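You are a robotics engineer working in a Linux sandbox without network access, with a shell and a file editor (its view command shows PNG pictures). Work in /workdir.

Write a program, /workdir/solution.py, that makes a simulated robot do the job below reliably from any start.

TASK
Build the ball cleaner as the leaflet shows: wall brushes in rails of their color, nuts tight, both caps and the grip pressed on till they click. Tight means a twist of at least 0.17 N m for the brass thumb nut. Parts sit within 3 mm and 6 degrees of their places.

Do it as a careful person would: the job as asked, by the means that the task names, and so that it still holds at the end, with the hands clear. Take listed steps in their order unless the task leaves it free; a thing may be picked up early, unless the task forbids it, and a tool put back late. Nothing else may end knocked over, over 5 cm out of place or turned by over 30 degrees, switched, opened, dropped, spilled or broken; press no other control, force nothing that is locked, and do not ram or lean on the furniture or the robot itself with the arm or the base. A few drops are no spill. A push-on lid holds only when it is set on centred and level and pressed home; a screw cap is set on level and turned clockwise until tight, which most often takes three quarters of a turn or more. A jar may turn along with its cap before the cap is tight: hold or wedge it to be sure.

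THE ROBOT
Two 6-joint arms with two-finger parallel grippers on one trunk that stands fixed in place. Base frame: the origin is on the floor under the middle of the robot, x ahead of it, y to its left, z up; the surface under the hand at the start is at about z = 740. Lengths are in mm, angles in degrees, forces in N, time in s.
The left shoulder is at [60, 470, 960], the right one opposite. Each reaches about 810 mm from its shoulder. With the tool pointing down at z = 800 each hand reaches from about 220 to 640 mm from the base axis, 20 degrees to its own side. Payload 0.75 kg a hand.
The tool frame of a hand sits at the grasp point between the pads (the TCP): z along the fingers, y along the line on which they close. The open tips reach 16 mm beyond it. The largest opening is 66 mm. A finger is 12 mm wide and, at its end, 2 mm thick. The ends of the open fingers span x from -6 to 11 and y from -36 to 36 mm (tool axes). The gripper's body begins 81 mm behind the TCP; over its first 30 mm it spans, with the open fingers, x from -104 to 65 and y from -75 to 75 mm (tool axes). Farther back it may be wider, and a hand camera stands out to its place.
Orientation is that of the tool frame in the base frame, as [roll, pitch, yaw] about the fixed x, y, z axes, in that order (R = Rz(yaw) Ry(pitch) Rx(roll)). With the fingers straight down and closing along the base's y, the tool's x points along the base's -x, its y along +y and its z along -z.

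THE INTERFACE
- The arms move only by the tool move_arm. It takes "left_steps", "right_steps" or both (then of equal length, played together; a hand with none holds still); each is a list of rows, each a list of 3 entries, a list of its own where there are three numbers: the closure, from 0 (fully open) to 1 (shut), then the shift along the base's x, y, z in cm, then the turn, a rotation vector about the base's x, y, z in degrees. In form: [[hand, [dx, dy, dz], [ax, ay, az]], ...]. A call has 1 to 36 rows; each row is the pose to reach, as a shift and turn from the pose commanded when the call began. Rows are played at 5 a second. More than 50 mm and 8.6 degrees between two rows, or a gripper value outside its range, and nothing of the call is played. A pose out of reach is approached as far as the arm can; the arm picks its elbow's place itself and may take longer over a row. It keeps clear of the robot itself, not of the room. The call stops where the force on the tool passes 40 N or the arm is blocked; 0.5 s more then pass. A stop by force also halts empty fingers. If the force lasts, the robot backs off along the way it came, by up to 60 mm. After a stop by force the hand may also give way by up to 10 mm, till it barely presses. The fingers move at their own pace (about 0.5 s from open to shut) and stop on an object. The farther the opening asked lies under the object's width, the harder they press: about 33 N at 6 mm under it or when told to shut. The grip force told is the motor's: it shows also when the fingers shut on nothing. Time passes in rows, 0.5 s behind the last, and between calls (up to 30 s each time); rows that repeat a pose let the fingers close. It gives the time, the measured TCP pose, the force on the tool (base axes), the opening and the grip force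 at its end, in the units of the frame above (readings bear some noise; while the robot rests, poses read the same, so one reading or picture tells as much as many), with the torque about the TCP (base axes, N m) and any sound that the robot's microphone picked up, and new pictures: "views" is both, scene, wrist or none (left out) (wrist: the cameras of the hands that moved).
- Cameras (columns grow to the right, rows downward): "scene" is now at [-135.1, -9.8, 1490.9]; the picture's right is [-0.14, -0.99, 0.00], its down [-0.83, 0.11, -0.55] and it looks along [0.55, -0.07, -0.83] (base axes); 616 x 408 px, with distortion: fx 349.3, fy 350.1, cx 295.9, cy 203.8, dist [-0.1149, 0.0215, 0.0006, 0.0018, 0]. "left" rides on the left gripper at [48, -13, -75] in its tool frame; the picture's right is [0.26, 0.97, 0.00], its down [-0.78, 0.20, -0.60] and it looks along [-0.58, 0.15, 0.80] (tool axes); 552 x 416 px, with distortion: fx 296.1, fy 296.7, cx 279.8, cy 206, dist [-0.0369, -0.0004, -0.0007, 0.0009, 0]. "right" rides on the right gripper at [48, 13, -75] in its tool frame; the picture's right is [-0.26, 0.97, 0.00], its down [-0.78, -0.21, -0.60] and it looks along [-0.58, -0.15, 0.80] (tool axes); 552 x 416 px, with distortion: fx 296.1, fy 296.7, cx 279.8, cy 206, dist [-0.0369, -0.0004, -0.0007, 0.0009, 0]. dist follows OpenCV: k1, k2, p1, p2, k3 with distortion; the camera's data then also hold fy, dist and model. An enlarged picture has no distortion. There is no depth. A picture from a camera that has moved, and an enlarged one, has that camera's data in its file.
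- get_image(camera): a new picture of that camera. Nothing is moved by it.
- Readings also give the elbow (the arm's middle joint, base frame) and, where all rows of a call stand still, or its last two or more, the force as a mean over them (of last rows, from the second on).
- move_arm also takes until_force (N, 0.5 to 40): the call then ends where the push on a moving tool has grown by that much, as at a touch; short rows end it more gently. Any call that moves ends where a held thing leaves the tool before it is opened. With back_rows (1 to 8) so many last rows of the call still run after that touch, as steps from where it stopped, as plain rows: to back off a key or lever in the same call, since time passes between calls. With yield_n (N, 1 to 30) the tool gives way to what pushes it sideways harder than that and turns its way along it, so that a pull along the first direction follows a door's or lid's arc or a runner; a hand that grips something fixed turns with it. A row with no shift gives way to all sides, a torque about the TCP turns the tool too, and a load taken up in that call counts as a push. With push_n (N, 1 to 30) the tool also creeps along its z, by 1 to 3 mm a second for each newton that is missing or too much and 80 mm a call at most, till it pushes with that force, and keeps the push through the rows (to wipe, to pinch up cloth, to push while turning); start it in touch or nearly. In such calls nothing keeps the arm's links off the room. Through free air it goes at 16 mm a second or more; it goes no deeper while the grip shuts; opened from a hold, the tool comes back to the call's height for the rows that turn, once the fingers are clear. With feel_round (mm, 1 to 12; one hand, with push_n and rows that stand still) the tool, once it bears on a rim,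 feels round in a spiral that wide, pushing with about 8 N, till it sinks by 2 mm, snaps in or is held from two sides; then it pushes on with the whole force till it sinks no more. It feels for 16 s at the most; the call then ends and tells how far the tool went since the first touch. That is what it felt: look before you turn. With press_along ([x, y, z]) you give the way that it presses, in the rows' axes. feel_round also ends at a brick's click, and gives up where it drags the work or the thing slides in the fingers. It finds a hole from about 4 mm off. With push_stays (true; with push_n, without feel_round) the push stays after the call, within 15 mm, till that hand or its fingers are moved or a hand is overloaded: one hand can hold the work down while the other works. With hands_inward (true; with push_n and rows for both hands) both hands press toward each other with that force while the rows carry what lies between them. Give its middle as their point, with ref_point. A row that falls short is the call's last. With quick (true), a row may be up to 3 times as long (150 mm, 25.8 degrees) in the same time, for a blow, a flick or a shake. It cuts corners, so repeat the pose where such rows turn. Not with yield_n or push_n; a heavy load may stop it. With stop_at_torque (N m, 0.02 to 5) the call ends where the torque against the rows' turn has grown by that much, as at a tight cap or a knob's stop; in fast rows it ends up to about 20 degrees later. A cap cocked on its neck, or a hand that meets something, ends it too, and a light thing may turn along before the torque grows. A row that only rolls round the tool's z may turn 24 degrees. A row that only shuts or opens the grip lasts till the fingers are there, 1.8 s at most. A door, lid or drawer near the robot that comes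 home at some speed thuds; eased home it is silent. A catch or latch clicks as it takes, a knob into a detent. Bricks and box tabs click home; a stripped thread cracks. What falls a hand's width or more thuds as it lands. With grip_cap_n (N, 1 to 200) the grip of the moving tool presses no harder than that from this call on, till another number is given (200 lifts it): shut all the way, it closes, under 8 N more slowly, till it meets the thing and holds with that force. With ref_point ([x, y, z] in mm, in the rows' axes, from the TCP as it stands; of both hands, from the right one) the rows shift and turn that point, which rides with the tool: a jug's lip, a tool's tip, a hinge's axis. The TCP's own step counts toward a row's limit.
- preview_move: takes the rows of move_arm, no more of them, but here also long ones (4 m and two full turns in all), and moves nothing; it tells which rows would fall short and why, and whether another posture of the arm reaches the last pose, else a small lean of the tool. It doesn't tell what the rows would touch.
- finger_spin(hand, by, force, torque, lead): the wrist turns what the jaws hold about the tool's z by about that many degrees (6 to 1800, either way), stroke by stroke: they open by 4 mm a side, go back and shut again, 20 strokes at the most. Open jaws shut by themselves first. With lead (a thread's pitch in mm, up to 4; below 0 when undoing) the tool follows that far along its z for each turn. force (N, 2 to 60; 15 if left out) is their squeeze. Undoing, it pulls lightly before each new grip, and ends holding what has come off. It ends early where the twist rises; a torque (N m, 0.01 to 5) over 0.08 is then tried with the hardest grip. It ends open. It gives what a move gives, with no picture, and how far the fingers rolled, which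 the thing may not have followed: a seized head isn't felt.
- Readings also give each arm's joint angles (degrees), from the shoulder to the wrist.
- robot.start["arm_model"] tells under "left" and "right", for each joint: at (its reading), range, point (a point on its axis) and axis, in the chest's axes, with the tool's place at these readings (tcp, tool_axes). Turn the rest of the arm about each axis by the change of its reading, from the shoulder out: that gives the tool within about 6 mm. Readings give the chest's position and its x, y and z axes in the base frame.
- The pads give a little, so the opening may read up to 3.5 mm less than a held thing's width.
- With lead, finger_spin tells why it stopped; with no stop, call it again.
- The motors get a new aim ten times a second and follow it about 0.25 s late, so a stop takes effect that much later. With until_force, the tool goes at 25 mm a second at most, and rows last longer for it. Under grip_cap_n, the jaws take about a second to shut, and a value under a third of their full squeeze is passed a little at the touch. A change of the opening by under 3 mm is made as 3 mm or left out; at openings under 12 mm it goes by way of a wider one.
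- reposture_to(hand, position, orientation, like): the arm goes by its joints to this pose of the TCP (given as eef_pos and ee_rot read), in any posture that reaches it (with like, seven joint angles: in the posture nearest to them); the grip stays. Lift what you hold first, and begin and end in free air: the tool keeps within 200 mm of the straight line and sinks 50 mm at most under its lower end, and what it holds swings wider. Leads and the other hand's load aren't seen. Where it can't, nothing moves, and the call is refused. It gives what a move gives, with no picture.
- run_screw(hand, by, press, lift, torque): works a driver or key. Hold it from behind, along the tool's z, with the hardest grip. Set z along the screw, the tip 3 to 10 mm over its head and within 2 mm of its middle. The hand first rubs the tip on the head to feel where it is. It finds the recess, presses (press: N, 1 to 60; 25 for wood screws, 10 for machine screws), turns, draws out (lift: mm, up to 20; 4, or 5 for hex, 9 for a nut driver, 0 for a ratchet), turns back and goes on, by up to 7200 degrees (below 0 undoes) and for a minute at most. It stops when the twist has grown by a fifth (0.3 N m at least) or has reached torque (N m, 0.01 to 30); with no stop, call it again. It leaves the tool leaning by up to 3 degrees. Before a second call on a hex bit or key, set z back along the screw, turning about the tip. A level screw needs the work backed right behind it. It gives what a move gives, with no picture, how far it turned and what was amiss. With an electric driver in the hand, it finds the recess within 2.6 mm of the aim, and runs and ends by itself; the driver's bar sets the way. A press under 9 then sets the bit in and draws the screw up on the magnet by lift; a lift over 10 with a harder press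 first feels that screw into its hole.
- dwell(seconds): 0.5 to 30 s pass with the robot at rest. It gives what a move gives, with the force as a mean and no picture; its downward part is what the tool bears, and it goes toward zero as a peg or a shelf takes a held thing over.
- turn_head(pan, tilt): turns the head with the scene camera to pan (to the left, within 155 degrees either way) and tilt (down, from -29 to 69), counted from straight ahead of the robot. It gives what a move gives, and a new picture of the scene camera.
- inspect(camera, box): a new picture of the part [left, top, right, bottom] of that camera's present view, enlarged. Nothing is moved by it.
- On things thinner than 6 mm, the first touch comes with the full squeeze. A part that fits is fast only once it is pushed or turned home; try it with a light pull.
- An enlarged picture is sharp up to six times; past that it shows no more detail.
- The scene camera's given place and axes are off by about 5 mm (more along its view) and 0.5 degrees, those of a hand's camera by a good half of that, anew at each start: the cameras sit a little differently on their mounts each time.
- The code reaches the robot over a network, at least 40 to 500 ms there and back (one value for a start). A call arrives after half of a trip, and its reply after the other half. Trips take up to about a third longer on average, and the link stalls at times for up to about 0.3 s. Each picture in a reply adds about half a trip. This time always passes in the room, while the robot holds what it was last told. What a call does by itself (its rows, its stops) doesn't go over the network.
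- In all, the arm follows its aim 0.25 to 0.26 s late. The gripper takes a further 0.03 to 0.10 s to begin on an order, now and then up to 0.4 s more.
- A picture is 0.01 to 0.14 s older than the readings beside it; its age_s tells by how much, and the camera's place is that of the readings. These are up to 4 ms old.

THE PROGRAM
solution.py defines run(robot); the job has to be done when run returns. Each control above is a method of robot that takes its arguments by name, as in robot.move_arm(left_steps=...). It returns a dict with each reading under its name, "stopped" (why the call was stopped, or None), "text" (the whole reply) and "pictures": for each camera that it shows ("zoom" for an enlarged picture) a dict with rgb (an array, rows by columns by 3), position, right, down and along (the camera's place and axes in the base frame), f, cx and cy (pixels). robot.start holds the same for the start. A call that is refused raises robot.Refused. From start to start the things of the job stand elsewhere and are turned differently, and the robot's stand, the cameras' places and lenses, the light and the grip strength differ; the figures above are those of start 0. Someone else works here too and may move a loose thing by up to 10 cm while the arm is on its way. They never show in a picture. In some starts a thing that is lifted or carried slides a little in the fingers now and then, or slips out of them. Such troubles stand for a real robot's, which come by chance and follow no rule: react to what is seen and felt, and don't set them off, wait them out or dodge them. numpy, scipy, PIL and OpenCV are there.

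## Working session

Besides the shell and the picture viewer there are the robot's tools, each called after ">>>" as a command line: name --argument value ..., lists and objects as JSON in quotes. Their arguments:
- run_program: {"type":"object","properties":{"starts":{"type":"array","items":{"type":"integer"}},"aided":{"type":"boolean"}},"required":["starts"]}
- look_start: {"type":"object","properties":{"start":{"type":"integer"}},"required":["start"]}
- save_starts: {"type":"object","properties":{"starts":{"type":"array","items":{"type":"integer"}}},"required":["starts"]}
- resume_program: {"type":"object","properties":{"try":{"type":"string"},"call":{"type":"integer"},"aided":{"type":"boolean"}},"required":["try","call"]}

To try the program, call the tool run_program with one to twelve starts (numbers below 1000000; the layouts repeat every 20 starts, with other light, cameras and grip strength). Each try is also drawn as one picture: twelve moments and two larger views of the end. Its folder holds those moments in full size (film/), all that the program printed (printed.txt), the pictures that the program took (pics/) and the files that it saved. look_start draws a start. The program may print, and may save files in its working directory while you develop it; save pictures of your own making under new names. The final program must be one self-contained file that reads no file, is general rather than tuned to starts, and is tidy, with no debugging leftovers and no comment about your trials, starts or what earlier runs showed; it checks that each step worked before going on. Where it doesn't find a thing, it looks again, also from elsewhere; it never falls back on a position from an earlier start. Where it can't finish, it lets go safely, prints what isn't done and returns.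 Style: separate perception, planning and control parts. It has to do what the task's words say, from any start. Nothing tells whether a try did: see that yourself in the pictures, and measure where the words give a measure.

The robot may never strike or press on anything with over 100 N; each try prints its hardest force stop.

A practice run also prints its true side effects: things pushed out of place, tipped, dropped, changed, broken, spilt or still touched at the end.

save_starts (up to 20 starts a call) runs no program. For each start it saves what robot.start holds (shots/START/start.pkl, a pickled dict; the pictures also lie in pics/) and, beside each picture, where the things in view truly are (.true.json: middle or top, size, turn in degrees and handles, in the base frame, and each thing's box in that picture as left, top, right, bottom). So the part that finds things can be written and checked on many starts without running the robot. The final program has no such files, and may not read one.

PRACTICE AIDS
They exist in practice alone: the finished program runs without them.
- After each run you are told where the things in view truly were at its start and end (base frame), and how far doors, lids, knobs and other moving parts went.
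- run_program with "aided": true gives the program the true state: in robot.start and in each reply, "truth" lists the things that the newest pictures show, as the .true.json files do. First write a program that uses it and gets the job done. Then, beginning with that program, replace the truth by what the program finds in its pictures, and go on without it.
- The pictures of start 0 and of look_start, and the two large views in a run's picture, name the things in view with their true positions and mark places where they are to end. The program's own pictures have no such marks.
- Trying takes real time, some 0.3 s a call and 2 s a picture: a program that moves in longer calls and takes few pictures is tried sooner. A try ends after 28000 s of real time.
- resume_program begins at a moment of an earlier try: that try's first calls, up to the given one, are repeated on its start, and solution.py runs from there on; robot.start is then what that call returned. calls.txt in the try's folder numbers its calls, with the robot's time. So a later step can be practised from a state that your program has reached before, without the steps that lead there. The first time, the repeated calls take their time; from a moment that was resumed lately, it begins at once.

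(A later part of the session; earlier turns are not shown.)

```bash
cd /workdir; cat src/c_vision.py src/d_belief.py
```

```text
# =============================================================================
# Perception: fitting the models to pictures
# =============================================================================

Fit = namedtuple("Fit", "pose cov share count")


class Picture:
    """One picture with its lens, the camera's pose as read, and its edges."""

    def __init__(self, data):
        self.rgb = np.asarray(data["rgb"])
        self.focal = np.array([data["f"], data.get("fy") or data["f"]])
        self.centre = np.array([data["cx"], data["cy"]])
        self.dist = np.zeros(5) if data.get("dist") is None else np.asarray(data["dist"], float)
        axes = np.column_stack([data["right"], data["down"], data["along"]])
        self.read = pose(data["position"], Rotation.from_matrix(axes).as_matrix())
        self.size = np.array(self.rgb.shape[1::-1])
        self.smooth = cv2.GaussianBlur(self.rgb.astype(np.float32), (0, 0), 0.7)
        tones = 40 * np.log(self.smooth + 40)
        slopes = [cv2.Sobel(tones, cv2.CV_32F, *axis, scale=0.125) for axis in ((1, 0), (0, 1))]
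        self.tensor = [(slopes[a] * slopes[b]).sum(2) for a, b in ((0, 0), (0, 1), (1, 1))]
        self.grain = max(0.25, float(np.sqrt(np.percentile((self.tensor[0] + self.tensor[2])[::3, ::3], 50))))
        self._gaps, self._likeness = None, {}

    def project(self, points):
        x, y = (points[:, :2] / np.maximum(points[:, 2:], 1)).T
        k1, k2, p1, p2, _ = self.dist
        r2 = np.minimum(x * x + y * y, 3.0)
        gain = 1 + r2 * (k1 + r2 * k2)
        bent = np.c_[x * gain + 2 * p1 * x * y + p2 * (r2 + 2 * x * x),
                     y * gain + 2 * p2 * x * y + p1 * (r2 + 2 * y * y)]
        return bent * self.focal + self.centre

    def rays(self, pixels):
        """Directions of some pixels in the camera's frame, at unit depth."""
        lens = np.array([[self.focal[0], 0, self.centre[0]], [0, self.focal[1], self.centre[1]], [0, 0, 1]])
        flat = cv2.undistortPoints(np.asarray(pixels, float).reshape(-1, 1, 2), lens, self.dist)[:, 0]
        return np.c_[flat, np.ones(len(flat))]

    def shows(self, points, margin=3):
        pixels = self.project(points)
        return (points[:, 2] > 20) & np.all((pixels > margin) & (pixels < self.size - 1 - margin), axis=1)

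    @property
    def gaps(self):
        """For eight edge directions, each pixel's distance from the nearest such edge."""
        if self._gaps is None:
            xx, xy, yy = (cv2.GaussianBlur(part, (0, 0), 0.8) for part in self.tensor)
            strength = np.sqrt(np.hypot(xx - yy, 2 * xy))
            angle = 0.5 * np.arctan2(2 * xy, xx - yy)
            slopes = [(100 * strength * f(angle)).astype(np.int16) for f in (np.cos, np.sin)]
            limit = 100 * (0.5 + 1.5 * self.grain)
            edges = cv2.Canny(*slopes, 0.7 * limit, limit, L2gradient=True) > 0
            self._gaps = np.stack([
                cv2.distanceTransform((~(edges & (np.abs(wrap(np.degrees(angle) - 22.5 * k, 180)) < 20)))
                                      .astype(np.uint8), cv2.DIST_L2, 3) for k in range(8)])
        return self._gaps

    def indices(self, points):
        """Rows and columns of the pixels in which points of any array shape lie."""
        pixels = np.clip(self.project(points.reshape(-1, 3)) + 0.5, 0, self.size - 1).astype(int)
        return pixels[:, 1].reshape(points.shape[:-1]), pixels[:, 0].reshape(points.shape[:-1])

    def likeness(self, name, white):
        """How much each pixel looks like a colour, from 0 to 1."""
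        if name not in self._likeness:
            colour, balanced = COLOURS[name], (self.smooth + 1) / white.astype(np.float32)
            brightness = balanced.mean(2)
            off = np.square(balanced / brightness[..., None] - np.float32(colour.tint)).sum(2) / colour.slack ** 2
            beyond = (brightness - np.clip(brightness, colour.dark, colour.bright)) / 0.07
            self._likeness[name] = np.exp(-off ** 2 - beyond ** 2)
        return self._likeness[name]

    def colour_share(self, points, colours, white):
        """How well points, along the last axis of an array, show their colours."""
        rows, columns = self.indices(points)
        return np.mean([self.likeness(name, white)[rows[..., i], columns[..., i]]
                        for i, name in enumerate(colours)], axis=0)

    def edges_across(self, pixels, normals, reach):
        """Offsets and weights of the five strongest edges on a line across each pixel."""
        steps = np.arange(-reach - 2, reach + 3, dtype=np.float32)
        tones = 0
        for side in (-1.5, 0, 1.5):
            origins = pixels + side * normals[:, ::-1] * (1, -1)
            xs, ys = ((origins[:, k, None] + normals[:, k, None] * steps).astype(np.float32) for k in (0, 1))
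            tones = tones + cv2.remap(self.smooth, xs, ys, cv2.INTER_LINEAR, borderMode=cv2.BORDER_REPLICATE)
        tones = tones * 40 / (tones.mean(1, keepdims=True) + 120)
        slope = np.linalg.norm(tones[:, 2:] - tones[:, :-2], axis=2) / 2
        before, here, after = slope[:, :-2], slope[:, 1:-1], slope[:, 2:]
        peaks = np.where((here > before) & (here >= after), here, 0)
        offsets = steps[2:-2] + 0.5 * (before - after) / np.minimum(before - 2 * here + after, -1e-6)
        best = np.argsort(-peaks, axis=1)[:, :5]
        peaks = np.maximum(np.take_along_axis(peaks, best, 1) - self.grain, 0) ** 2
        weights = peaks / (peaks + (0.4 + self.grain) ** 2) * (peaks / (peaks[:, :1] + 1e-9)) ** 0.15
        return np.where(peaks > 0, np.take_along_axis(offsets, best, 1), 99), weights


class Outline:
    """The edge points of a rigid group of models that a camera sees.

    `members` are (model, pose in the group) and `blockers` are (model, pose in the camera's frame).
    """

    def __init__(self, picture, members, placed, blockers=(), limit=700):
        self.picture = picture
        eye = inverse(placed)[:3, 3]
        points, tangents = [], []
        for model, where in members:
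            own_points, own_tangents = model.edges(apply(inverse(where), eye))
            points.append(apply(where, own_points))
            tangents.append(own_tangents @ where[:3, :3].T)
        points, tangents = np.vstack(points), np.vstack(tangents)
        seen = np.flatnonzero(picture.shows(apply(placed, points)))
        seen = seen[thinned(len(seen), 2 * limit)]
        hiding = [member for member in members if isinstance(member[0], Model)]
        for model, where in hiding + [(model, inverse(placed) @ at) for model, at in blockers]:
            if len(seen):
                local = inverse(where)
                seen = seen[~model.hides(apply(local, points[seen]), apply(local, eye))]
        seen = seen[thinned(len(seen), limit)]
        self.points, self.tangents = points[seen], tangents[seen]

    def __len__(self):
        return len(self.points)

    def view(self, placed):
        """Pixels, edge normals, and the pixels' motion for each unit of twist."""
        spots = apply(placed, self.points)
        pixels = self.picture.project(spots)
        by_shift = np.stack([self.picture.project(spots + 0.01 * axis) - pixels
                             for axis in placed[:3, :3].T], axis=2) / 0.01
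        by_turn = np.radians(np.cross(self.points[:, None], by_shift))
        runs = np.einsum("nij,nj->ni", by_shift, self.tangents)
        normals = runs[:, ::-1] * (1, -1) / (np.linalg.norm(runs, axis=1, keepdims=True) + 1e-9)
        return pixels, normals, np.concatenate([by_shift, by_turn], axis=2)


def thinned(count, limit):
    """Indices of at most `limit` of `count` things, spread over all of them."""
    return np.sort(np.random.default_rng(0).permutation(count)[:limit])


def sector(normals):
    return np.round(np.degrees(np.arctan2(normals[:, 1], normals[:, 0])) / 22.5).astype(int) % 8


def sweep(picture, white, model, turns, spots, step):
    """Tries a model at many spots and turns, all in the camera's frame; returns poses, best first."""
    middle, tried = spots.mean(0), []
    slack = 1.5 + step * picture.focal[0] / middle[2]
    for rotation in turns:
        placed = pose(middle, rotation)
        points, colours = model.surface(inverse(placed)[:3, 3], 40)
        points = points @ rotation.T
        rough = picture.colour_share(spots[:, None] + points[:8], colours[:8], white)
        likely = spots[np.argsort(-rough)[:max(60, len(spots) // 12)]]
        outline = Outline(picture, [(model, np.eye(4))], placed, limit=90)
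        if len(outline):
            pixels = picture.indices(likely[:, None] + outline.points @ rotation.T)
            gaps = picture.gaps[(sector(outline.view(placed)[1]), *pixels)]
            scores = picture.colour_share(likely[:, None] + points, colours, white) \
                + np.maximum(1 - gaps / slack, 0).mean(1)
            tried += [(scores[i], pose(likely[i], rotation)) for i in np.argsort(-scores)[:30]]
    return [placed for score, placed in sorted(tried, key=lambda entry: -entry[0]) if score > 0.6]


def search(outline, placed, cov, keep=4):
    """Draws poses from the prior and returns the few whose edges lie nearest to the picture's."""
    picture, random = outline.picture, np.random.default_rng(0)
    pixels, normals, motion = (part[thinned(len(outline), 200)] for part in outline.view(placed))
    root = np.linalg.cholesky(cov)
    motion = (motion @ root).astype(np.float32)
    scatter = np.sqrt(np.square(motion).sum((1, 2)).mean())
    direction = sector(normals)

    def cost(draws, slack):
        spots = pixels[:, :, None] + motion @ draws.T.astype(np.float32) + 0.5
        xs, ys = (np.clip(spots[:, k].astype(int), 0, picture.size[k] - 1) for k in (0, 1))
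        gaps = np.minimum(picture.gaps[direction[:, None], ys, xs] / slack, 1)
        return gaps.mean(0) + 0.004 * np.square(draws).sum(1)

    def distinct(draws, costs, count, apart):
        order = np.argsort(costs)[:400]
        draws, shifts = draws[order], motion[::10] @ draws[order].T
        free, chosen = np.ones(len(draws), bool), []
        while free.any() and len(chosen) < count:
            chosen.append(np.argmax(free))
            free &= np.sqrt(np.square(shifts - shifts[..., chosen[-1], None]).sum(1).mean(0)) > apart
        return draws[chosen]

    draws = 1.3 * random.standard_normal((2500, 6))
    draws[0] = 0
    slack = max(3.0, 0.35 * scatter)
    seeds = distinct(draws, cost(draws, slack), 10, 0.7 * slack)
    stiffness = np.einsum("nij,nik->jk", motion, motion) / len(motion)
    while True:
        step = np.linalg.cholesky(np.linalg.inv(stiffness / (0.3 * slack) ** 2 + 4 * np.eye(6)))
        slack = max(2.5, 0.75 * slack)
        draws = seeds[:, None] + random.standard_normal((len(seeds), 80, 6)) @ step.T
        draws[:, 0] = seeds
        costs = cost(draws.reshape(-1, 6), slack).reshape(len(seeds), -1)
        seeds = draws[np.arange(len(seeds)), costs.argmin(1)]
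        if slack == 2.5:
            return [root @ seed for seed in distinct(seeds, costs.min(1), keep, 2.0)]


def refine(outline, prior, cov, twist, windows=(2.5, 1.8, 1.2, 0.9)):
    """Pulls the outline onto the nearest edges; returns the twist, its information and the support."""
    stiffness = np.linalg.inv(cov)
    for window in windows:
        pixels, normals, motion = outline.view(prior @ twist_pose(twist))
        offsets, strengths = outline.picture.edges_across(pixels, normals, int(3 * window) + 1)
        rows = np.einsum("ni,nij->nj", normals, motion)
        worth = min(1.0, 60 / len(outline)) / 0.6 ** 2
        change = np.zeros(6)
        for _ in range(4):
            nearness = strengths * np.exp(-0.5 * np.square((offsets - (rows @ change)[:, None]) / window))
            weights = worth * nearness / (nearness.sum(1, keepdims=True) + 0.15)
            information = rows.T @ (rows * weights.sum(1, keepdims=True))
            pull = rows.T @ (weights * offsets).sum(1)
            change = np.linalg.solve(information + stiffness, pull - stiffness @ twist)
        twist = twist + change
    return twist, information, float(nearness.max(1).mean())


def fit(picture, members, prior, cov, blockers=()):
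    """The pose of a group of models in the camera's frame, from a prior with its covariance.

    The result's share tells how much of the outline lies on edges of the picture.
    """
    outline = Outline(picture, members, prior, blockers)
    if len(outline) < 12:
        return Fit(prior, cov, 0.0, len(outline))
    stiffness = np.linalg.inv(cov)
    tries = [refine(outline, prior, cov, seed) for seed in [np.zeros(6)] + search(outline, prior, cov)]
    twist = max(tries, key=lambda found: found[2] - 0.004 * found[0] @ stiffness @ found[0])[0]
    outline = Outline(picture, members, prior @ twist_pose(twist), blockers)
    if len(outline) < 12:
        return Fit(prior, cov, 0.0, len(outline))
    twist, information, share = refine(outline, prior, cov, twist, (1.8, 1.2, 0.9, 0.9))
    return Fit(prior @ twist_pose(twist), np.linalg.inv(information + stiffness), share, len(outline))


# =============================================================================
# Perception: what is believed about all poses, with their errors
# =============================================================================


class Belief:
    """One Kalman filter over the errors of the arms, the cameras and the things."""

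    def __init__(self):
        self.cov = np.zeros((0, 0))
        self.owners = []

    def add(self, owner, cov):
        slot = slice(len(self.cov), len(self.cov) + len(cov))
        self.cov = block_diag(self.cov, cov)
        self.owners.append(owner)
        return slot

    def redefine(self, slot, rows, cov=0):
        """Makes some errors a mix of the present ones, plus new noise."""
        change = np.eye(len(self.cov))
        change[slot] = rows
        self.cov = change @ self.cov @ change.T
        self.cov[slot, slot] += cov

    def learn(self, rows, before, shift, after):
        """Takes in that a mix of errors with covariance `before` is `shift`, with covariance `after`."""
        gain = self.cov @ rows.T @ np.linalg.inv(before)
        self.cov -= gain @ (before - after) @ gain.T
        self.cov = (self.cov + self.cov.T) / 2
        change = gain @ shift
        for owner in self.owners:
            owner.correct(change[owner.slot])


class Frame:
    """A frame that rides on another one; the belief holds the error of its pose there."""

    def __init__(self, belief, parent, local, cov):
        self.belief, self.parent, self.local = belief, parent, local
        self.slot = belief.add(self, cov)

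    @property
    def pose(self):
        return self.parent.pose @ self.local if self.parent else self.local

    def rows(self):
        """How the belief's errors move this frame, in its own axes."""
        rows = np.zeros((6, len(self.belief.cov)))
        rows[:, self.slot] = np.eye(6)
        return rows + adjoint(inverse(self.local)) @ self.parent.rows() if self.parent else rows

    def correct(self, change):
        self.local = self.local @ twist_pose(change)

    def seen_from(self, other):
        """Its pose in another frame, and how the belief's errors change that."""
        local = inverse(other.pose) @ self.pose
        return local, self.rows() - adjoint(inverse(local)) @ other.rows()

    def ride_on(self, parent):
        self.local, rows = self.seen_from(parent)
        self.parent = parent
        self.belief.redefine(self.slot, rows)

    def put(self, parent, local, cov):
        """Forgets what was known of it."""
        self.parent, self.local = parent, local
        self.belief.redefine(self.slot, 0, cov)

    def loosen(self, cov):
        self.belief.cov[self.slot, self.slot] += cov

    def constrain(self, mixes, shifts, sigmas):
        """Takes in that some mixes of its own twist have the given values, within `sigmas`."""
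        rows = np.zeros((len(mixes), len(self.belief.cov)))
        rows[:, self.slot] = mixes
        before = rows @ self.belief.cov @ rows.T + spread(*sigmas)
        self.belief.learn(rows, before, np.asarray(shifts, float), 0 * before)


class Thing(Frame):
    """A part, a board or the tub."""

    def __init__(self, belief, name, parent, local, cov):
        super().__init__(belief, parent, local, cov)
        self.name = name
        self.model, self.period = KINDS[name]

    @property
    def corners(self):
        box = np.array(np.meshgrid(*zip(self.model.low, self.model.high))).reshape(3, -1).T
        return apply(self.pose, box)

    def rides_on(self, frame):
        return self.parent is frame or isinstance(self.parent, Thing) and self.parent.rides_on(frame)


class Chain:
    """The kinematics of one arm, as the robot gives them."""

    JOINTS = [0, 1, 3, 4, 5, 6]

    def __init__(self, model, chest):
        self.rest, self.limits = (np.array(model[key])[self.JOINTS] for key in ("at", "range"))
        self.points = apply(chest, np.array(model["point"])[self.JOINTS])
        self.axes = np.array(model["axis"])[self.JOINTS] @ chest[:3, :3].T
        self.axes /= np.linalg.norm(self.axes, axis=1, keepdims=True)
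        tool_axes = Rotation.from_matrix(np.transpose(model["tool_axes"])).as_matrix()
        self.tool = chest @ pose(model["tcp"], tool_axes)

    def links(self, joints):
        """The tool's pose, and a point on each joint's axis with its direction."""
        moved, points, axes = np.eye(4), [], []
        for point, axis, angle in zip(self.points, self.axes, joints - self.rest):
            points.append(apply(moved, point))
            axes.append(moved[:3, :3] @ axis)
            rotation = turn(axis * angle)
            moved = moved @ pose(point - rotation @ point, rotation)
        return moved @ self.tool, np.array(points), np.array(axes)

    def forward(self, joints):
        """The tool's pose, and its twist in its own axes for a degree of each joint."""
        tool, points, axes = self.links(joints)
        shifts = np.radians(np.cross(axes, tool[:3, 3] - points))
        return tool, np.hstack([shifts @ tool[:3, :3], axes @ tool[:3, :3]]).T

    def levers(self, joints):
        """The lever with which the hand's weight turns each joint."""
        tool, points, axes = self.links(joints)
        return -np.cross(axes, apply(tool, (0, 0, -110)) - points)[:, 2]

    def guess(self, goal):
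        """An elbow-up posture from which to solve for a pose."""
        def bearing(tool):
            away = apply(tool, (0, 0, -200)) - self.points[0]
            return np.degrees(np.arctan2(away[1], away[0]))

        swing = self.rest[0] + wrap(bearing(goal) - bearing(self.tool)) * self.axes[0, 2]
        joints = np.array([swing, 35, 90, 0, 55, 0])
        tool, motion = self.forward(joints)
        joints[5] = yaw_of(inverse(tool) @ goal) * motion[5, 5]
        return joints

    def solve(self, goal, joints):
        """Joint angles near `joints` that give this pose, or None."""
        joints, worth = np.array(joints, float), np.array([1, 1, 1, 3, 3, 3.0])
        for _ in range(40):
            tool, motion = self.forward(joints)
            miss, motion = worth * pose_twist(inverse(tool) @ goal), worth[:, None] * motion
            if np.abs(miss).max() < 0.01:
                return joints
            step = np.linalg.solve(motion.T @ motion + 0.01 * np.eye(6), motion.T @ miss)
            joints += step * min(1, 25 / np.abs(step).max())
            joints[2] = max(joints[2], self.limits[2, 0])
        return None


class Linkage:
    """Where an arm's wrist truly is: its joint readings with errors that are learnt from pictures.

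    Each joint has a fixed offset, a sag under its load, and a rest that drifts as the arm moves.
    """

    OFFSET = np.array([1.5, 1.5, 1.5, 2.5, 2.5, 2.5])
    SAG = np.array([0.01, 1.0, 1.0, 1.5, 1.5, 0.01])
    DRIFT = np.array([0.15, 0.15, 0.2, 0.35, 0.35, 0.35])

    def __init__(self, belief, chain, joints):
        self.belief, self.chain, self.joints = belief, chain, joints
        self.errors = np.zeros((3, 6))
        self.slot = belief.add(self, spread(*self.OFFSET, *self.SAG, *self.DRIFT))
        self._pose = None

    def shares(self, joints):
        """How much of each kind of error each joint shows in this posture."""
        return np.array([np.ones(6), self.chain.levers(joints) / (400, 400, 300, 100, 100, 100), np.ones(6)])

    def true_joints(self, joints):
        return joints + (self.errors * self.shares(joints)).sum(0)

    @property
    def pose(self):
        if self._pose is None:
            self._pose = self.chain.links(self.true_joints(self.joints))[0]
        return self._pose

    def rows(self):
        motion = self.chain.forward(self.true_joints(self.joints))[1]
        rows = np.zeros((6, len(self.belief.cov)))
        rows[:, self.slot] = np.hstack([motion * share for share in self.shares(self.joints)])
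        return rows

    def correct(self, change):
        self.errors += change.reshape(3, 6)
        self._pose = None

    def read(self, joints):
        kept = np.exp(-np.linalg.norm(joints - self.joints) / 60)
        drift = slice(self.slot.stop - 6, self.slot.stop)
        self.belief.redefine(drift, kept * np.eye(len(self.belief.cov))[drift],
                             (1 - kept ** 2) * spread(*self.DRIFT))
        self.errors[2] *= kept
        self.joints, self._pose = joints, None

    def solve(self, goal, guess):
        """The readings at which the wrist truly has this pose, or None."""
        true = self.chain.solve(goal, self.true_joints(guess))
        if true is None:
            return None
        joints = true
        for _ in range(2):
            joints = joints + true - self.true_joints(joints)
        return joints
```

```bash
cd /workdir; cat src/e_scene.py src/f_control.py
```

```text
# =============================================================================
# Perception: finding and following the things in pictures
# =============================================================================

Shot = namedtuple("Shot", "picture camera")
TABLE_HEIGHT = 740.0
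TABLE_AREA = ((500, 0), (250, 560))


def standing(shift, yaw):
    """Covariance of a thing that stands flat."""
    return spread(shift, shift, 0.15, 0.08, 0.08, yaw)


def grid(middle, half, step):
    """Spots that cover a rectangle."""
    axes = [np.arange(centre - reach, centre + reach + step / 2, step) for centre, reach in zip(middle, half)]
    return np.array(np.meshgrid(*axes)).reshape(2, -1).T


class Scene:
    """The things on the table and the three cameras that see them."""

    def __init__(self, body, belief):
        self.body, self.belief = body, belief
        self.table = Frame(belief, None, upright(z=TABLE_HEIGHT), spread(0.01, 0.01, 2, 0.01, 0.01, 0.01))
        self.head = Frame(belief, None, np.eye(4), np.eye(6))
        self.overview, self.white = None, None
        self.things = []

    def add(self, name, parent, local, cov):
        self.things.append(Thing(self.belief, name, parent, local, cov))
        return self.things[-1]

    def named(self, name):
        return [thing for thing in self.things if thing.name == name]

    def turn_head(self, pan, tilt):
        self.overview = Picture(self.body.call("turn_head", pan=pan, tilt=tilt)["pictures"]["scene"])
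        self.head.put(None, self.overview.read, spread(5, 5, 8, 0.5, 0.5, 0.5))
        table = np.insert(grid(*TABLE_AREA, 12), 2, TABLE_HEIGHT, axis=1)
        samples = self.overview.smooth[self.overview.indices(apply(inverse(self.head.pose), table))]
        blueness = samples[:, 2] / samples.sum(1)
        pale = samples.sum(1) > 0.8 * np.median(samples.sum(1))
        self.white = np.median(samples[pale & (blueness > np.percentile(blueness[pale], 65))], axis=0)

    def hand_shot(self, arm):
        reply = self.body.call("get_image", camera=arm.side)
        return Shot(Picture(reply["pictures"][arm.side]), arm.camera)

    def zoom(self, points, margin=15):
        """An enlarged scene picture that shows some points."""
        spots = apply(inverse(self.head.pose), points)
        pixels, size = self.overview.project(spots), self.overview.size
        half = np.ptp(pixels, axis=0) / 2 + margin * self.overview.focal / spots[:, 2].mean()
        half = size / 2 * np.clip(np.max(2 * half / size), 1 / 7, 1)
        middle = np.clip((pixels.min(0) + pixels.max(0)) / 2, half, size - half)
        box = np.r_[middle - half, middle + half].round().astype(int).tolist()
        return Shot(Picture(self.body.call("inspect", camera="scene", box=box)["pictures"]["zoom"]), self.head)

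    def blockers(self, shot, seen=()):
        """All that can hide the things `seen`, in the camera's frame."""
        lumps = [(thing.model, thing.pose) for thing in self.things if thing not in seen and thing.name != "board"]
        for arm in self.body.arms:
            lumps += [(lump, arm.tool.pose @ at) for lump, at in fingers(arm.width)]
            lumps += [] if shot.camera is arm.camera else arm.lumps()
        to_camera = inverse(shot.camera.pose)
        return [(lump, to_camera @ at) for lump, at in lumps]

    def match(self, shot, frame, members, blockers, least):
        """Fits models that ride on a frame to a picture and learns from it; returns the fit."""
        prior, rows = frame.seen_from(shot.camera)
        low = np.min([apply(at, model.points).min(0) for model, at in members if len(model.points)], axis=0)
        high = np.max([apply(at, model.points).max(0) for model, at in members if len(model.points)], axis=0)
        sight = np.r_[(low + high) / 2 - inverse(prior)[:3, 3], 0, 0, 0]
        sight *= 0.001 + 0.15 / np.linalg.norm(high - low)
        cov = rows @ self.belief.cov @ rows.T + spread(0.1, 0.1, 0.1, 0.1, 0.1, 0.1) + np.outer(sight, sight)
        found = fit(shot.picture, members, prior, cov, blockers)
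        if found.share >= least:
            self.belief.learn(rows, cov, pose_twist(inverse(prior) @ found.pose), found.cov)
        return found

    def measure(self, shot, thing, alone=False, least=0.3):
        """Measures a thing, by default with all that rides on it; tells whether it was there."""
        group = [thing] + [other for other in self.things if other.rides_on(thing) and not alone]
        members = [(member.model, inverse(thing.pose) @ member.pose) for member in group]
        return self.match(shot, thing, members, self.blockers(shot, group), least).share >= least

    def support(self, spots):
        """What lies under each spot, as an index into the table and the boards, and its height."""
        index, heights = np.zeros(len(spots), int), np.full(len(spots), self.table.pose[2, 3])
        for i, board in enumerate(self.named("board")):
            local = apply(inverse(board.pose), np.c_[spots, heights])[:, :2]
            over = np.all(np.abs(local) < board.model.high[:2], axis=1)
            index[over], heights[over] = i + 1, board.pose[2, 3] + board.model.high[2]
        return index, heights

    def explained(self, shot, points, but):
        """Tells for points in the camera's frame whether a known thing lies on their line of sight."""
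        met = np.zeros(len(points), bool)
        for thing in self.things:
            if thing is not but and thing.name != "board":
                local = inverse(thing.pose) @ shot.camera.pose
                met |= thing.model.trace(np.tile(local[:3, 3], (len(points), 1)), apply(local, 2 * points)).any(1)
        return met

    def candidates(self, shot, name, middle, half, but=None):
        """Poses in a rectangle of the table at which the picture shows such a thing, best first."""
        picture, to_camera, (model, period) = shot.picture, inverse(shot.camera.pose), KINDS[name]
        size = np.linalg.norm(model.high - model.low)
        step = max(3.0, size / 45)
        spots = grid(middle, half, step)
        heights = self.table.pose[2, 3] if name in ("board", "tub") else self.support(spots)[1]
        spots = apply(to_camera, np.c_[spots, np.zeros(len(spots)) + heights + ON_PEGS.get(name, 0)])
        spots = spots[picture.shows(spots)]
        if not len(spots):
            return []
        yaw_step = max(6.0, np.degrees(3 * step / size))
        turns = [to_camera[:3, :3] @ turn((0, 0, yaw)) for yaw in np.arange(0, period or 1, yaw_step)]
        cov = spread(step, step, 4 if name in ON_PEGS else 0.3, 0.3, 0.3, 0.6 * yaw_step if period else 0.01)
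        blockers = [lump for lump in self.blockers(shot, self.things)]
        seeds, found = [], []
        for placed in sweep(picture, self.white, model, turns, spots, step):
            if len(seeds) == 8:
                break
            twists = [pose_twist(inverse(seed) @ placed) for seed in seeds]
            if any(np.linalg.norm(twist[:3]) < size / 4 and abs(twist[5]) < 25 for twist in twists):
                continue
            points, colours = model.surface(inverse(placed)[:3, 3], 80)
            if name != "board" and self.explained(shot, apply(placed, points), but).mean() > 0.6:
                continue
            seeds.append(placed)
            result = fit(picture, [(model, np.eye(4))], placed, cov, blockers)
            result = fit(picture, [(model, np.eye(4))], result.pose, cov, blockers)
            colour = picture.colour_share(apply(result.pose, points), colours, self.white)
            found.append((colour / 3 + result.share, colour, result.share, shot.camera.pose @ result.pose))
        return sorted(found, key=lambda entry: -entry[0])

    def rest(self, thing, found):
        """Takes a thing to stand where it was found, on the table or on a board."""
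        index, heights = self.support(found[None, :2, 3]) if thing.name not in ("board", "tub") else ([0], None)
        parent = ([self.table] + self.named("board"))[index[0]]
        local = inverse(parent.pose) @ found
        height = parent.model.high[2] if index[0] else 0
        cov = standing(12, 4 if thing.period else 0.01)
        if thing.name in ON_PEGS:
            height, cov = max(height, local[2, 3]), cov + spread(0, 0, 4, 0.3, 0.3, 0)
        thing.put(parent, upright(*local[:2, 3], height, yaw_of(local) if thing.period else 0), cov)

    def discover(self, shot, name, area, count):
        """Adds things of a kind that a picture shows in an area, until there are so many."""
        if len(self.named(name)) >= count:
            return
        for _, colour, share, found in self.candidates(shot, name, *area):
            apart = all(np.linalg.norm((found - other.pose)[:2, 3]) > 20 for other in self.named(name))
            if colour > 0.5 and share > 0.5 and apart and len(self.named(name)) < count:
                thing = self.add(name, self.table, np.eye(4), np.eye(6))
                self.rest(thing, found)
                self.measure(shot, thing)

    def survey(self):
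        """Finds the boards, the tub and the parts; tells which are still missing."""
        whole = Shot(self.overview, self.head)
        self.discover(whole, "board", TABLE_AREA, 2)
        self.discover(whole, "tub", TABLE_AREA, 1)
        for base in self.named("tub") + self.named("board"):
            corners = base.corners
            shot = self.zoom(np.vstack([corners, corners + 50 * UP]), 5)
            self.measure(shot, base)
            if base.name == "board":
                for name, count in KIT.items():
                    self.discover(shot, name, (base.pose[:2, 3], np.ptp(corners, axis=0)[:2] / 2), count)
        return [name for name, count in {"tub": 1, **KIT}.items() if len(self.named(name)) < count]

    def calibrate(self, arm, picture):
        """Finds how a hand's camera sits, from its view of its own fingers."""
        return self.match(Shot(picture, arm.camera), arm.tool, fingers(arm.width), (), 0.5).share >= 0.5


# =============================================================================
# Control: moving two soft arms
# =============================================================================

OPEN = 66.0


class Halt(Exception):
    """Something cannot be done; the text says what."""


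class Arm:
    """One arm: its readings, its estimated tool and camera, and the aim that its motors hold.

    A joint sags from its aim and rests anywhere within a friction band, so the aim has to lead it.
    """

    BAND = np.array([0.28, 0.72, 0.32, 0.15, 0.15, 0.27])
    SAG = np.array([0, 0.23, 0.2, 1.3, 1.3, 0]) / 100
    STIFFNESS = np.array([1.5, 2.0, 2.0, 0.45, 0.45, 0.25])
    REACH = 588.0

    def __init__(self, side, start, belief):
        self.side, self.sign = side, 1 if side == "left" else -1
        chest = pose(start["chest position"], np.transpose(start["chest axes"]))
        self.chain = Chain(start["arm_model"][side], chest)
        self.shoulder = self.chain.points[1]
        self.linkage = Linkage(belief, self.chain, self.chain.rest)
        self.read(start)
        self.tool = Frame(belief, self.linkage, np.eye(4), spread(1.5, 1.5, 2, 0.5, 0.5, 0.5))
        mount = inverse(self.reading) @ Picture(start["pictures"][side]).read
        self.camera = Frame(belief, self.tool, mount, spread(3, 3, 3, 0.4, 0.4, 0.4))
        self.aim, self.opening = self.joints, self.width

    def read(self, reply):
        def value(name):
            return np.array(reply[f"{self.side}_{name}"], float)

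        self.reading = pose(value("eef_pos"), Rotation.from_euler("xyz", value("ee_rot"), True).as_matrix())
        self.force, self.torque = value("force"), value("torque")
        self.width, self.squeeze = float(value("grip_width")), float(value("gripper_force"))
        rounded_joints = value("joint angles")[Chain.JOINTS]
        joints = self.chain.solve(self.reading, rounded_joints)
        self.joints = rounded_joints if joints is None else joints
        self.linkage.read(self.joints)

    def tool_at(self, joints):
        return self.chain.links(self.linkage.true_joints(joints))[0] @ self.tool.local

    def stretch(self, goal):
        """How far the wrist is from the shoulder with the tool at this pose."""
        return np.linalg.norm(apply(goal, (0, 0, -200)) - self.shoulder)

    def posture(self, goal, near=None):
        """Joint readings that put the tool truly at this pose, or None."""
        joints = self.linkage.solve(goal @ inverse(self.tool.local), self.chain.guess(goal) if near is None else near)
        if near is None and joints is not None:
            joints[5] = wrap(joints[5])
        low, high = self.chain.limits.T
        return joints if joints is not None and np.all((joints > low + 1) & (joints < high - 1)) else None

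    def line(self, goal, start=None):
        """Postures along a straight way of the tool, from a posture to a pose."""
        way = [self.joints if start is None else start]
        first = self.tool_at(way[0])
        twist = pose_twist(inverse(first) @ goal)
        count = int(max(np.linalg.norm(twist[:3]) / 12, np.linalg.norm(twist[3:]) / 8)) + 1
        for share in np.arange(1, count + 1) / count:
            way.append(self.posture(first @ twist_pose(share * twist), way[-1]))
            if way[-1] is None:
                raise Halt(f"the {self.side} arm cannot reach {goal[:3, 3].round()}")
        return way

    def effort(self, way, speed):
        """How many rows each stretch of a way needs at a speed in mm for each row."""
        tools = [self.chain.links(joints)[0] for joints in way]
        steps = np.array([pose_twist(inverse(a) @ b) for a, b in zip(tools, tools[1:])])
        return np.maximum(np.linalg.norm(steps[:, :3], axis=1) / speed,
                          np.linalg.norm(steps[:, 3:], axis=1) / min(7.0, speed / 2.5)) + 1e-6

    def paced(self, way, speed):
        """One posture for each row, starting and ending gently."""
        rows = np.r_[0, np.cumsum(self.effort(way, speed))]
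        count = int(np.ceil(rows[-1] + 1.5))
        paces = np.minimum(1, np.minimum(np.arange(count) + 1, np.arange(count)[::-1] + 0.5) / 2)
        marks = np.cumsum(paces) / paces.sum() * rows[-1]
        return np.column_stack([np.interp(marks, rows, column) for column in np.transpose(way)])

    def leading(self, postures):
        """The aims that draw the joints through these postures against their friction."""
        aims, lead, resting = [], np.zeros(6), self.joints
        for joints in postures:
            moving = np.abs(joints - resting) > 0.03
            lead = np.where(moving, np.sign(joints - resting) * self.BAND, lead)
            resting = np.where(moving, joints, resting)
            aims.append(joints + lead)
        return aims

    def straining(self, force):
        """How far the aim must lie beyond the joints to push with a force."""
        tool, points, axes = self.chain.links(self.joints)
        return np.cross(axes, tool[:3, 3] - points) @ force / 1000 / self.STIFFNESS

    def slack(self):
        """How far the aim lies from the joints, as the force reading tells."""
        points, axes = self.chain.links(self.joints)[1:]
        torques = np.r_[np.cross(axes, points[4] - points)[:3] @ self.force / 1000, axes[3:] @ self.torque]
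        return -torques / self.STIFFNESS

    def rows(self, aims):
        """The aims as rows of move_arm."""
        start, *tools = (self.chain.links(aim - self.SAG * self.chain.levers(aim))[0] for aim in [self.aim, *aims])
        return [[float(np.clip(1 - self.opening / OPEN, 0, 1)), ((tool - start)[:3, 3] / 10).tolist(),
                 turn_vector(tool[:3, :3] @ start[:3, :3].T).tolist()] for tool in tools]

    def lumps(self):
        """The arm and the hand as lumps that can hide things, with their poses."""
        points = self.chain.links(self.joints)[1]
        cube = np.array(np.meshgrid(*[(-1, 1)] * 3)).reshape(3, -1).T
        limbs = [(Wedge(np.vstack([points[a] + 38 * cube, points[b] + 38 * cube])), np.eye(4))
                 for a, b in ((1, 2), (2, 4))]
        return limbs + [(lump, self.tool.pose) for lump in PALM]


class Body:
    """The robot's controls; every reply updates both arms."""

    def __init__(self, robot, belief):
        self.robot = robot
        self.left, self.right = self.arms = [Arm(side, robot.start, belief) for side in ("left", "right")]
        self.heard = ""

    def call(self, control, **arguments):
        reply = getattr(self.robot, control)(**arguments)
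        if "left_eef_pos" in reply:
            for arm in self.arms:
                arm.read(reply)
        self.heard += " ".join(line for line in reply["text"].splitlines() if "sound" in line)
        return reply

    def play(self, tracks, **options):
        """Plays a list of aims for each arm; returns the last reply."""
        length = max(len(aims) for aims in tracks.values())
        tracks = {arm: list(aims) + [aims[-1]] * (length - len(aims)) for arm, aims in tracks.items()}
        first = 0
        while True:
            last = min(length, first + 36)
            while any(np.abs(aims[last - 1] - arm.aim)[[0, 5]].sum() > 160 for arm, aims in tracks.items()):
                last -= 1
            steps = {f"{arm.side}_steps": arm.rows(aims[first:last]) for arm, aims in tracks.items()}
            reply = self.call("move_arm", **steps, **options)
            for arm, aims in tracks.items():
                arm.aim = arm.joints if reply["stopped"] else aims[last - 1]
            if reply["stopped"] or last == length:
                return reply
            first = last

    def follow(self, ways, speed=32, free=True, **options):
        """Draws the arms along ways of postures; after a free move each joint trails its aim by its band."""
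        tracks = {arm: arm.leading(arm.paced(way, speed)) for arm, way in ways.items()}
        before = {arm: arm.joints for arm in ways}
        reply = self.play(tracks, **options)
        if free and not reply["stopped"]:
            for arm, way in ways.items():
                lead = tracks[arm][-1] - way[-1]
                slid = (np.abs(arm.joints - before[arm]) > 0.15) & (np.abs(lead) > 0.01)
                slack = np.where(slid, lead, np.clip(arm.aim - arm.joints, -arm.BAND, arm.BAND))
                arm.aim = arm.joints + slack
        return reply

    def grip(self, openings, **options):
        """Opens or shuts hands that stand still."""
        for arm, opening in openings.items():
            arm.opening = opening
        return self.play({arm: [arm.aim] * 3 for arm in openings}, **options)
```

```bash
cd /workdir; cat src/g_skills.py dev/harness.py dev/common.py dev/x3.py
```

```text
# =============================================================================
# Control: moves that are guided by pictures
# =============================================================================


def lifted(goal, height):
    return pose((0, 0, height)) @ goal


class Grasp(namedtuple("Grasp", "spot yaw lean width flat")):
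    """How a part is held, in its own frame; `flat` faces also fix its turn in the fingers."""

    @property
    def frame(self):
        return upright(*self.spot, self.yaw)

    @property
    def tool(self):
        return hand_pose(self.spot, self.yaw, self.lean)


class Skills:
    """Carrying, taking and setting down, on top of the arms and the scene."""

    def __init__(self, body, scene):
        self.body, self.scene = body, scene

    def held(self, arm):
        return next((thing for thing in self.scene.things if thing.parent is arm.tool), None)

    def outline(self, arm):
        """Points of the fingertips and of what they hold, in the tool's frame."""
        tips = np.array([(3, side * (arm.width / 2 + 3), 17) for side in (-1, 1)])
        part = self.held(arm)
        return tips if part is None else np.vstack([tips, apply(inverse(arm.tool.pose), part.corners)])

    def raised(self, arm, goal, lowest):
        """A pose over `goal` with all of the hand's load above a height, drawn in to stay in reach."""
        goal = lifted(goal, max(0, lowest - apply(goal, self.outline(arm))[:, 2].min()))
        while arm.stretch(goal) > arm.REACH:
            inward = (arm.shoulder - apply(goal, (0, 0, -200))) * (1, 1, 0)
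            goal = pose(3 * inward / np.linalg.norm(inward)) @ goal
        return goal

    def route(self, arm, goal):
        """Postures that take the hand up, over all that stands on its way, and down to a pose."""
        end = arm.posture(goal)
        if end is None:
            raise Halt(f"the {arm.side} arm cannot reach {goal[:3, 3].round()}")
        swept = np.vstack([apply(arm.tool_at(joints), self.outline(arm))
                           for joints in np.linspace(arm.joints, end, 20)])
        top = self.scene.table.pose[2, 3]
        for thing in self.scene.things:
            corners = thing.corners
            near = np.all((swept > corners.min(0) - 45)[:, :2] & (swept < corners.max(0) + 45)[:, :2], axis=1)
            if near.any() and thing.parent is not arm.tool:
                top = max(top, corners[:, 2].max())
        rise = arm.line(self.raised(arm, arm.tool.pose, top + 22))
        sink = arm.line(self.raised(arm, goal, top + 22), end)[::-1]
        return rise + list(np.linspace(rise[-1], sink[0], 16)[1:-1]) + sink

    def travel(self, arm, goal):
        self.check(self.body.follow({arm: self.route(arm, goal)}))

    def check(self, reply):
        if reply["stopped"]:
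            raise Halt(f"a move was stopped: {reply['stopped']}")

    def miss(self, arm, goal):
        """How far the fingertips or what they hold are from where a tool pose would put them."""
        points = self.outline(arm)
        return apply(goal, points) - apply(arm.tool.pose, points)

    def settle(self, arm, goal, within=1.0, tries=4, speed=12):
        """Goes straight to a pose and trims until the hand is level with it within some mm."""
        for _ in range(tries):
            miss = self.miss(arm, goal) * (1, 1, 0.5)
            if np.linalg.norm(miss, axis=1).max() < within:
                return
            self.check(self.body.follow({arm: arm.line(goal)}, speed))

    def look(self, arm, *things):
        """Measures things with a hand's camera: first with what they stand on, then each alone."""
        shot, seen = self.scene.hand_shot(arm), []
        for thing in things:
            if isinstance(thing.parent, Thing):
                self.scene.measure(shot, thing.parent)
            seen.append(self.scene.measure(shot, thing))
        return all(seen)

    def park(self, *arms):
        goals = {arm: hand_pose((340, arm.sign * 540, 960)) for arm in arms}
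        self.check(self.body.follow({arm: self.route(arm, goal) for arm, goal in goals.items()}))

    def take(self, arm, part, grasp, free):
        """Takes a part and lifts it straight up by `free`, off what holds it."""
        arm.opening = min(OPEN, grasp.width + 18)
        above = min(part.model.high[2] - grasp.spot[2], 14) + 12
        self.travel(arm, lifted(part.pose @ grasp.tool, above + 25))
        self.look(arm, part)
        self.settle(arm, lifted(part.pose @ grasp.tool, above), 2.5)
        self.look(arm, part)
        self.settle(arm, part.pose @ grasp.tool, 1.3)
        self.body.grip({arm: 0})
        self.attach(arm, part, grasp)
        self.settle(arm, lifted(arm.tool.pose, free), 6, 1)
        self.look(arm, part)

    def attach(self, arm, part, grasp):
        """Takes a part to ride on the hand, centred and squared by the fingers."""
        part.ride_on(arm.tool)
        to_part = adjoint(grasp.frame)
        part.loosen(to_part @ spread(0.5, 3, 0.5, 3, 1, 3 if grasp.flat else 1) @ to_part.T)
        off = pose_twist(inverse(grasp.frame) @ grasp.tool @ part.local @ grasp.frame)
        fixed = [1, 3, 5] if grasp.flat else [1, 3]
        part.constrain(adjoint(inverse(grasp.frame))[fixed], -off[fixed], [0.25, 0.7, 1.0][:len(fixed)])

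    def insert(self, arm, part, base, seat, entry, leave):
        """Brings a held part over its seat on `base`, and lowers it from `entry` to `leave` above it."""
        def goal(height):
            return lifted(base.pose @ seat, height) @ inverse(part.local)

        self.travel(arm, goal(entry + 20))
        self.look(arm, base, part)
        self.settle(arm, goal(entry + 5), 1.5)
        self.look(arm, base, part)
        self.settle(arm, goal(entry + 4), 0.7)
        self.body.follow({arm: arm.line(goal(leave - 4))}, 5, free=False)
        return (inverse(base.pose @ seat) @ part.pose)[2, 3]

    def release(self, arm, part, base, seat, rise):
        self.body.grip({arm: arm.width + 8})
        part.put(base, seat, spread(0.5, 0.5, 2, 1, 1, 2))
        self.settle(arm, lifted(arm.tool.pose, rise), 6, 1)
        self.look(arm, part)


# ---- development harness ----
import pickle, os, sys, time as _time, json, traceback
np.set_printoptions(precision=2, suppress=True, linewidth=170)
LOG = []
class Recorder:
    def __init__(s, robot):
        s._r = robot; s.start = robot.start; s.Refused = robot.Refused; s.n = 0; s.time = robot.start.get('time'); s.truth = robot.start.get('truth')
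    def __getattr__(s, name):
        def f(**kw):
            r = getattr(s._r, name)(**kw); s.n += 1; s.time = r.get('time', s.time); s.truth = r.get('truth', s.truth)
            LOG.append(dict(n=s.n, name=name, args=kw, reply={k: ({c: {a: b for a, b in p.items() if a != 'rgb'} for c, p in v.items()} if k == 'pictures' else v) for k, v in r.items()}))
            extra = [l for l in r['text'].splitlines() if not l.startswith(('time', 'left_', 'right_', 'chest', 'head', 'left joints', 'right joints'))]
            if name not in ('inspect', 'get_image', 'turn_head') and (extra or r['stopped']): say('   >>', name, r['stopped'], ' | '.join(extra)[:400])
            return r
        return f
REC = None
_out = []
def say(*a):
    _out.append(f"[{REC.n} {REC.time}] " + ' '.join(str(x) for x in a))
def overlay(pic, members, T, bl, col, im=None, scale=2):
    if im is None: im = cv2.resize(np.ascontiguousarray(pic.rgb[:, :, ::-1]), None, fx=scale, fy=scale, interpolation=cv2.INTER_CUBIC)
    o = Outline(pic, members, T, bl, limit=1500)
    if len(o):
        for u, v in pic.project(apply(T, o.points)):
            cv2.circle(im, (int(((u + .5) * scale - .5) * 4), int(((v + .5) * scale - .5) * 4)), 4, col, -1, cv2.LINE_AA, 2)
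    return im
_match = Scene.match
_ims = {}
FITS = []
def match(self, shot, frame, members, blockers, least):
    prior = frame.seen_from(shot.camera)[0]
    f = _match(self, shot, frame, members, blockers, least)
    name = getattr(frame, 'name', 'fingers'); cam = 'scene' if shot.camera is self.head else [a.side for a in self.body.arms if a.camera is shot.camera][0]
    tw = pose_twist(inverse(prior) @ f.pose)
    say(f"  fit {cam} {name}{'+' if len(members) > 1 else ''} share {f.share:.2f} n {f.count} twist {tw.round(1)} sd {np.sqrt(np.diag(f.cov)).round(1)}", '' if f.share >= least else 'REJECTED')
    key = f"{REC.n:03d}_{cam}"
    im = overlay(shot.picture, members, f.pose, blockers, ((255, 0, 255) if len(members) > 1 else (0, 255, 255)) if f.share >= least else (0, 0, 255), _ims.get(key))
    _ims.clear(); _ims[key] = im
    cv2.imwrite(f"o_{key}.jpg", im, [cv2.IMWRITE_JPEG_QUALITY, 88])
    FITS.append(dict(n=REC.n, cam=cam, name=name, pose=f.pose, cov=f.cov, share=f.share, joints={a.side: a.joints for a in self.body.arms}, aim={a.side: a.aim for a in self.body.arms}, width={a.side: a.width for a in self.body.arms}, world=frame.pose, campose=shot.camera.pose, group=len(members)))
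    return f
Scene.match = match
def truth_pose(t):
    yaw = t['yaw'] + 90; c = np.array(t['centre'], float); n = t['name']
    name = {'ball cleaner tub': 'tub', 'round floor brush': 'floor brush', 'paddle rotor': 'rotor', 'teal bushing': 'bushing', 'ball cleaner lid': 'lid', 'crank arm': 'crank', 'brass thumb nut': 'nut', 'green port cap': 'port cap', 'black shaft cap': 'shaft cap', 'red crank grip': 'grip'}.get(n, n)
    if 'grip' in n: name = 'grip'
    if name not in KINDS: return None, None
    m = KINDS[name].model; mid = (m.low + m.high) / 2
    if name == 'rotor': mid = np.array([-10.2, 0, 44])
    T = upright(0, 0, 0, yaw); T[:3, 3] = c - apply(T, mid)
    return name, T
def dev_run(robot, main):
    global REC
    REC = Recorder(robot)
    try: main(REC)
    except BaseException as e:
        say('EXC', traceback.format_exc()[-1500:]); print(traceback.format_exc()[-600:])
    finally:
        pickle.dump(dict(log=LOG, fits=FITS, start={k: v for k, v in robot.start.items() if k != 'pictures'}), open('log.pkl', 'wb'))
        open('say.txt', 'w').write('\n'.join(_out) + '\n')
_follow = Body.follow
def follow(self, ways, speed=32, free=True, **o):
    q0 = {a: a.joints for a in ways}
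    r = _follow(self, ways, speed, free, **o)
    for a, w in ways.items():
        say(f"move {a.side[0]} dq {(w[-1]-q0[a]).round(1)} err {(a.joints - w[-1]).round(2)} mm {(a.tool.pose - a.tool_at(w[-1]))[:3,3].round(1)} F {a.force}" + ('' if free else ' CONTACT'))
    return r
Body.follow = follow
_grip = Body.grip
def grip(self, openings, **o):
    r = _grip(self, openings, **o)
    for a in openings: say('grip', a.side, a.opening, '->', a.width, a.squeeze, a.force)
    return r
Body.grip = grip
def checkpoint(name, state):
    body = state[0]; robot = body.robot; body.robot = None
    for k in KINDS.values(): k.model._keep, k.model._cells = k.model._cells, None
    scene = state[1]; ov = scene.overview
    snap = dict(n=REC.n + OFFSET, cov=scene.belief.cov, white=scene.white, overview={k: v for k, v in vars(ov).items() if k in ('focal', 'centre', 'dist', 'read', 'size')},
        owners=[dict(kind=type(o).__name__, name=getattr(o, 'name', None), local=getattr(o, 'local', None), parent=scene.belief.owners.index(o.parent) if getattr(o, 'parent', None) else None, errors=getattr(o, 'errors', None), joints=getattr(o, 'joints', None), extra={k: v for k, v in vars(o).items() if k in ('seated', 'home')}) for o in scene.belief.owners],
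        arms=[dict(aim=a.aim, opening=a.opening, chain=dict(vars(a.chain))) for a in body.arms])
    for k in KINDS.values(): k.model._cells = k.model._keep
    pickle.dump(snap, open(f'ck_{name}.pkl', 'wb')); body.robot = robot
    say('CHECKPOINT', name, 'call', snap['n'])
OFFSET = 0
def restore(robot, path):
    global OFFSET
    snap = pickle.load(open(path, 'rb')); OFFSET = snap['n']
    st0 = pickle.load(open('/workdir/shots/0/start.pkl', 'rb'))
    robot.start = {**st0, **{k: v for k, v in robot.start.items() if k != 'pictures'}}
    belief = Belief(); body = Body(robot, belief); scene = Scene(body, belief)
    for o in snap['owners'][len(belief.owners):]: scene.add(o['name'], None, np.eye(4), np.eye(6))
    for a, d in zip(body.arms, snap['arms']): vars(a.chain).update(d['chain']); a.read(robot.start); a.aim, a.opening = d['aim'], d['opening']
    for o, d in zip(belief.owners, snap['owners']):
        if d['kind'] == 'Linkage': o.errors = d['errors']; o._pose = None
        else: o.local = d['local']; o.parent = belief.owners[d['parent']] if d['parent'] is not None else None; vars(o).update(d['extra'])
    belief.cov = snap['cov']; scene.white = snap['white']; scene.overview = Picture.__new__(Picture); vars(scene.overview).update(snap['overview'])
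    return body, scene
def put(sk, arm, part, grasp, free, seat, entry, leave, rise=30):
    tub = sk.scene.named('tub')[0]
    say('=====', part.name)
    sk.take(arm, part, grasp, free)
    say('in hand', pose_twist(grasp.tool @ part.local))
    h = sk.insert(arm, part, tub, seat, entry, leave); say('height', h, pose_twist(inverse(tub.pose @ seat) @ part.pose))
    if h > leave + 3:
        r = sk.body.call('move_arm', **{arm.side + '_steps': arm.rows([arm.aim] * 3)}, push_n=5, feel_round=4, press_along=[0, 0, -1])
        say('felt', pose_twist(inverse(tub.pose @ seat) @ part.pose), arm.force, arm.slack()); arm.aim = arm.joints + arm.slack()
    sk.look(arm, tub, part); say('seen', pose_twist(inverse(tub.pose @ seat) @ part.pose))
    sk.release(arm, part, tub, seat, rise); say('released', pose_twist(inverse(seat) @ part.local))
    checkpoint(part.name.replace(' ', '_'), (sk.body, sk.scene))
def main(robot):
    belief = Belief(); body = Body(robot, belief); scene = Scene(body, belief); sk = Skills(body, scene)
    for arm in body.arms: scene.calibrate(arm, Picture(robot.start['pictures'][arm.side]))
    sk.park(*body.arms)
    scene.turn_head(0, 46)
    say('missing', scene.survey())
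    tub = scene.named('tub')[0]; arm = body.left
    grasp = hand_pose((-74.5, 0, 68), -90, 15)
    arm.opening = 40
    sk.travel(arm, lifted(tub.pose @ grasp, 60)); sk.look(arm, tub)
    sk.settle(arm, lifted(tub.pose @ grasp, 25), 2); sk.look(arm, tub)
    sk.settle(arm, tub.pose @ grasp, 1.5)
    body.grip({arm: 0})
    goal = upright(320, -10, scene.table.pose[2, 3], 5) @ grasp
    body.follow({arm: arm.line(goal)}, 14, free=False)
    lag = 0.8 * (arm.aim - arm.joints)
    body.play({arm: [q + lag for q in arm.paced(arm.line(goal), 8)]}); say('drag', (arm.tool.pose - goal)[:3, 3], arm.force, lag, arm.slack())
    body.play({arm: list(np.linspace(arm.aim, arm.joints, 4))}); say('relax', (arm.tool.pose - goal)[:3, 3], arm.force, arm.aim - arm.joints, arm.slack())
    body.grip({arm: 40})
    tub.put(scene.table, upright(*(arm.tool.pose @ inverse(grasp))[:2, 3], 0, 5), standing(10, 8))
    sk.settle(arm, lifted(arm.tool.pose, 40), 6, 1); sk.look(arm, tub); say('tub', tub.pose[:3, 3], yaw_of(tub.pose))
    checkpoint('drag', (body, scene))
    fb = scene.named('floor brush')[0]
    put(sk, arm, fb, Grasp((0, 0, 20), -yaw_of(fb.pose) - 10, 0, 23, False), 30, upright(0, 0, FLOOR, -yaw_of(fb.pose) - 10 + 60), POST_TOP - FLOOR, 0, 60)
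    walls = sorted(scene.named('red wall brush') + scene.named('blue wall brush'), key=lambda t: t.pose[0, 3])
    for part, angle, lean in zip(walls, (-225, -135, -45, 45), (18, 18, 18, 33)):
        put(sk, arm, part, Grasp((-1, 0, 55), 0, lean, 40, True), 22, upright(*polar(62.75, angle), FLOOR, angle), RAIL_TOP - FLOOR, 10)
    put(sk, arm, scene.named('rotor')[0], Grasp((0, 0, 60), -60, 0, 12, False), 25, upright(0, 0, FLOOR + 24), POST_TOP - FLOOR - 24, 0, 45)
    sk.park(arm); scene.measure(scene.zoom(tub.corners), tub)
def run(robot): dev_run(robot, main)
```

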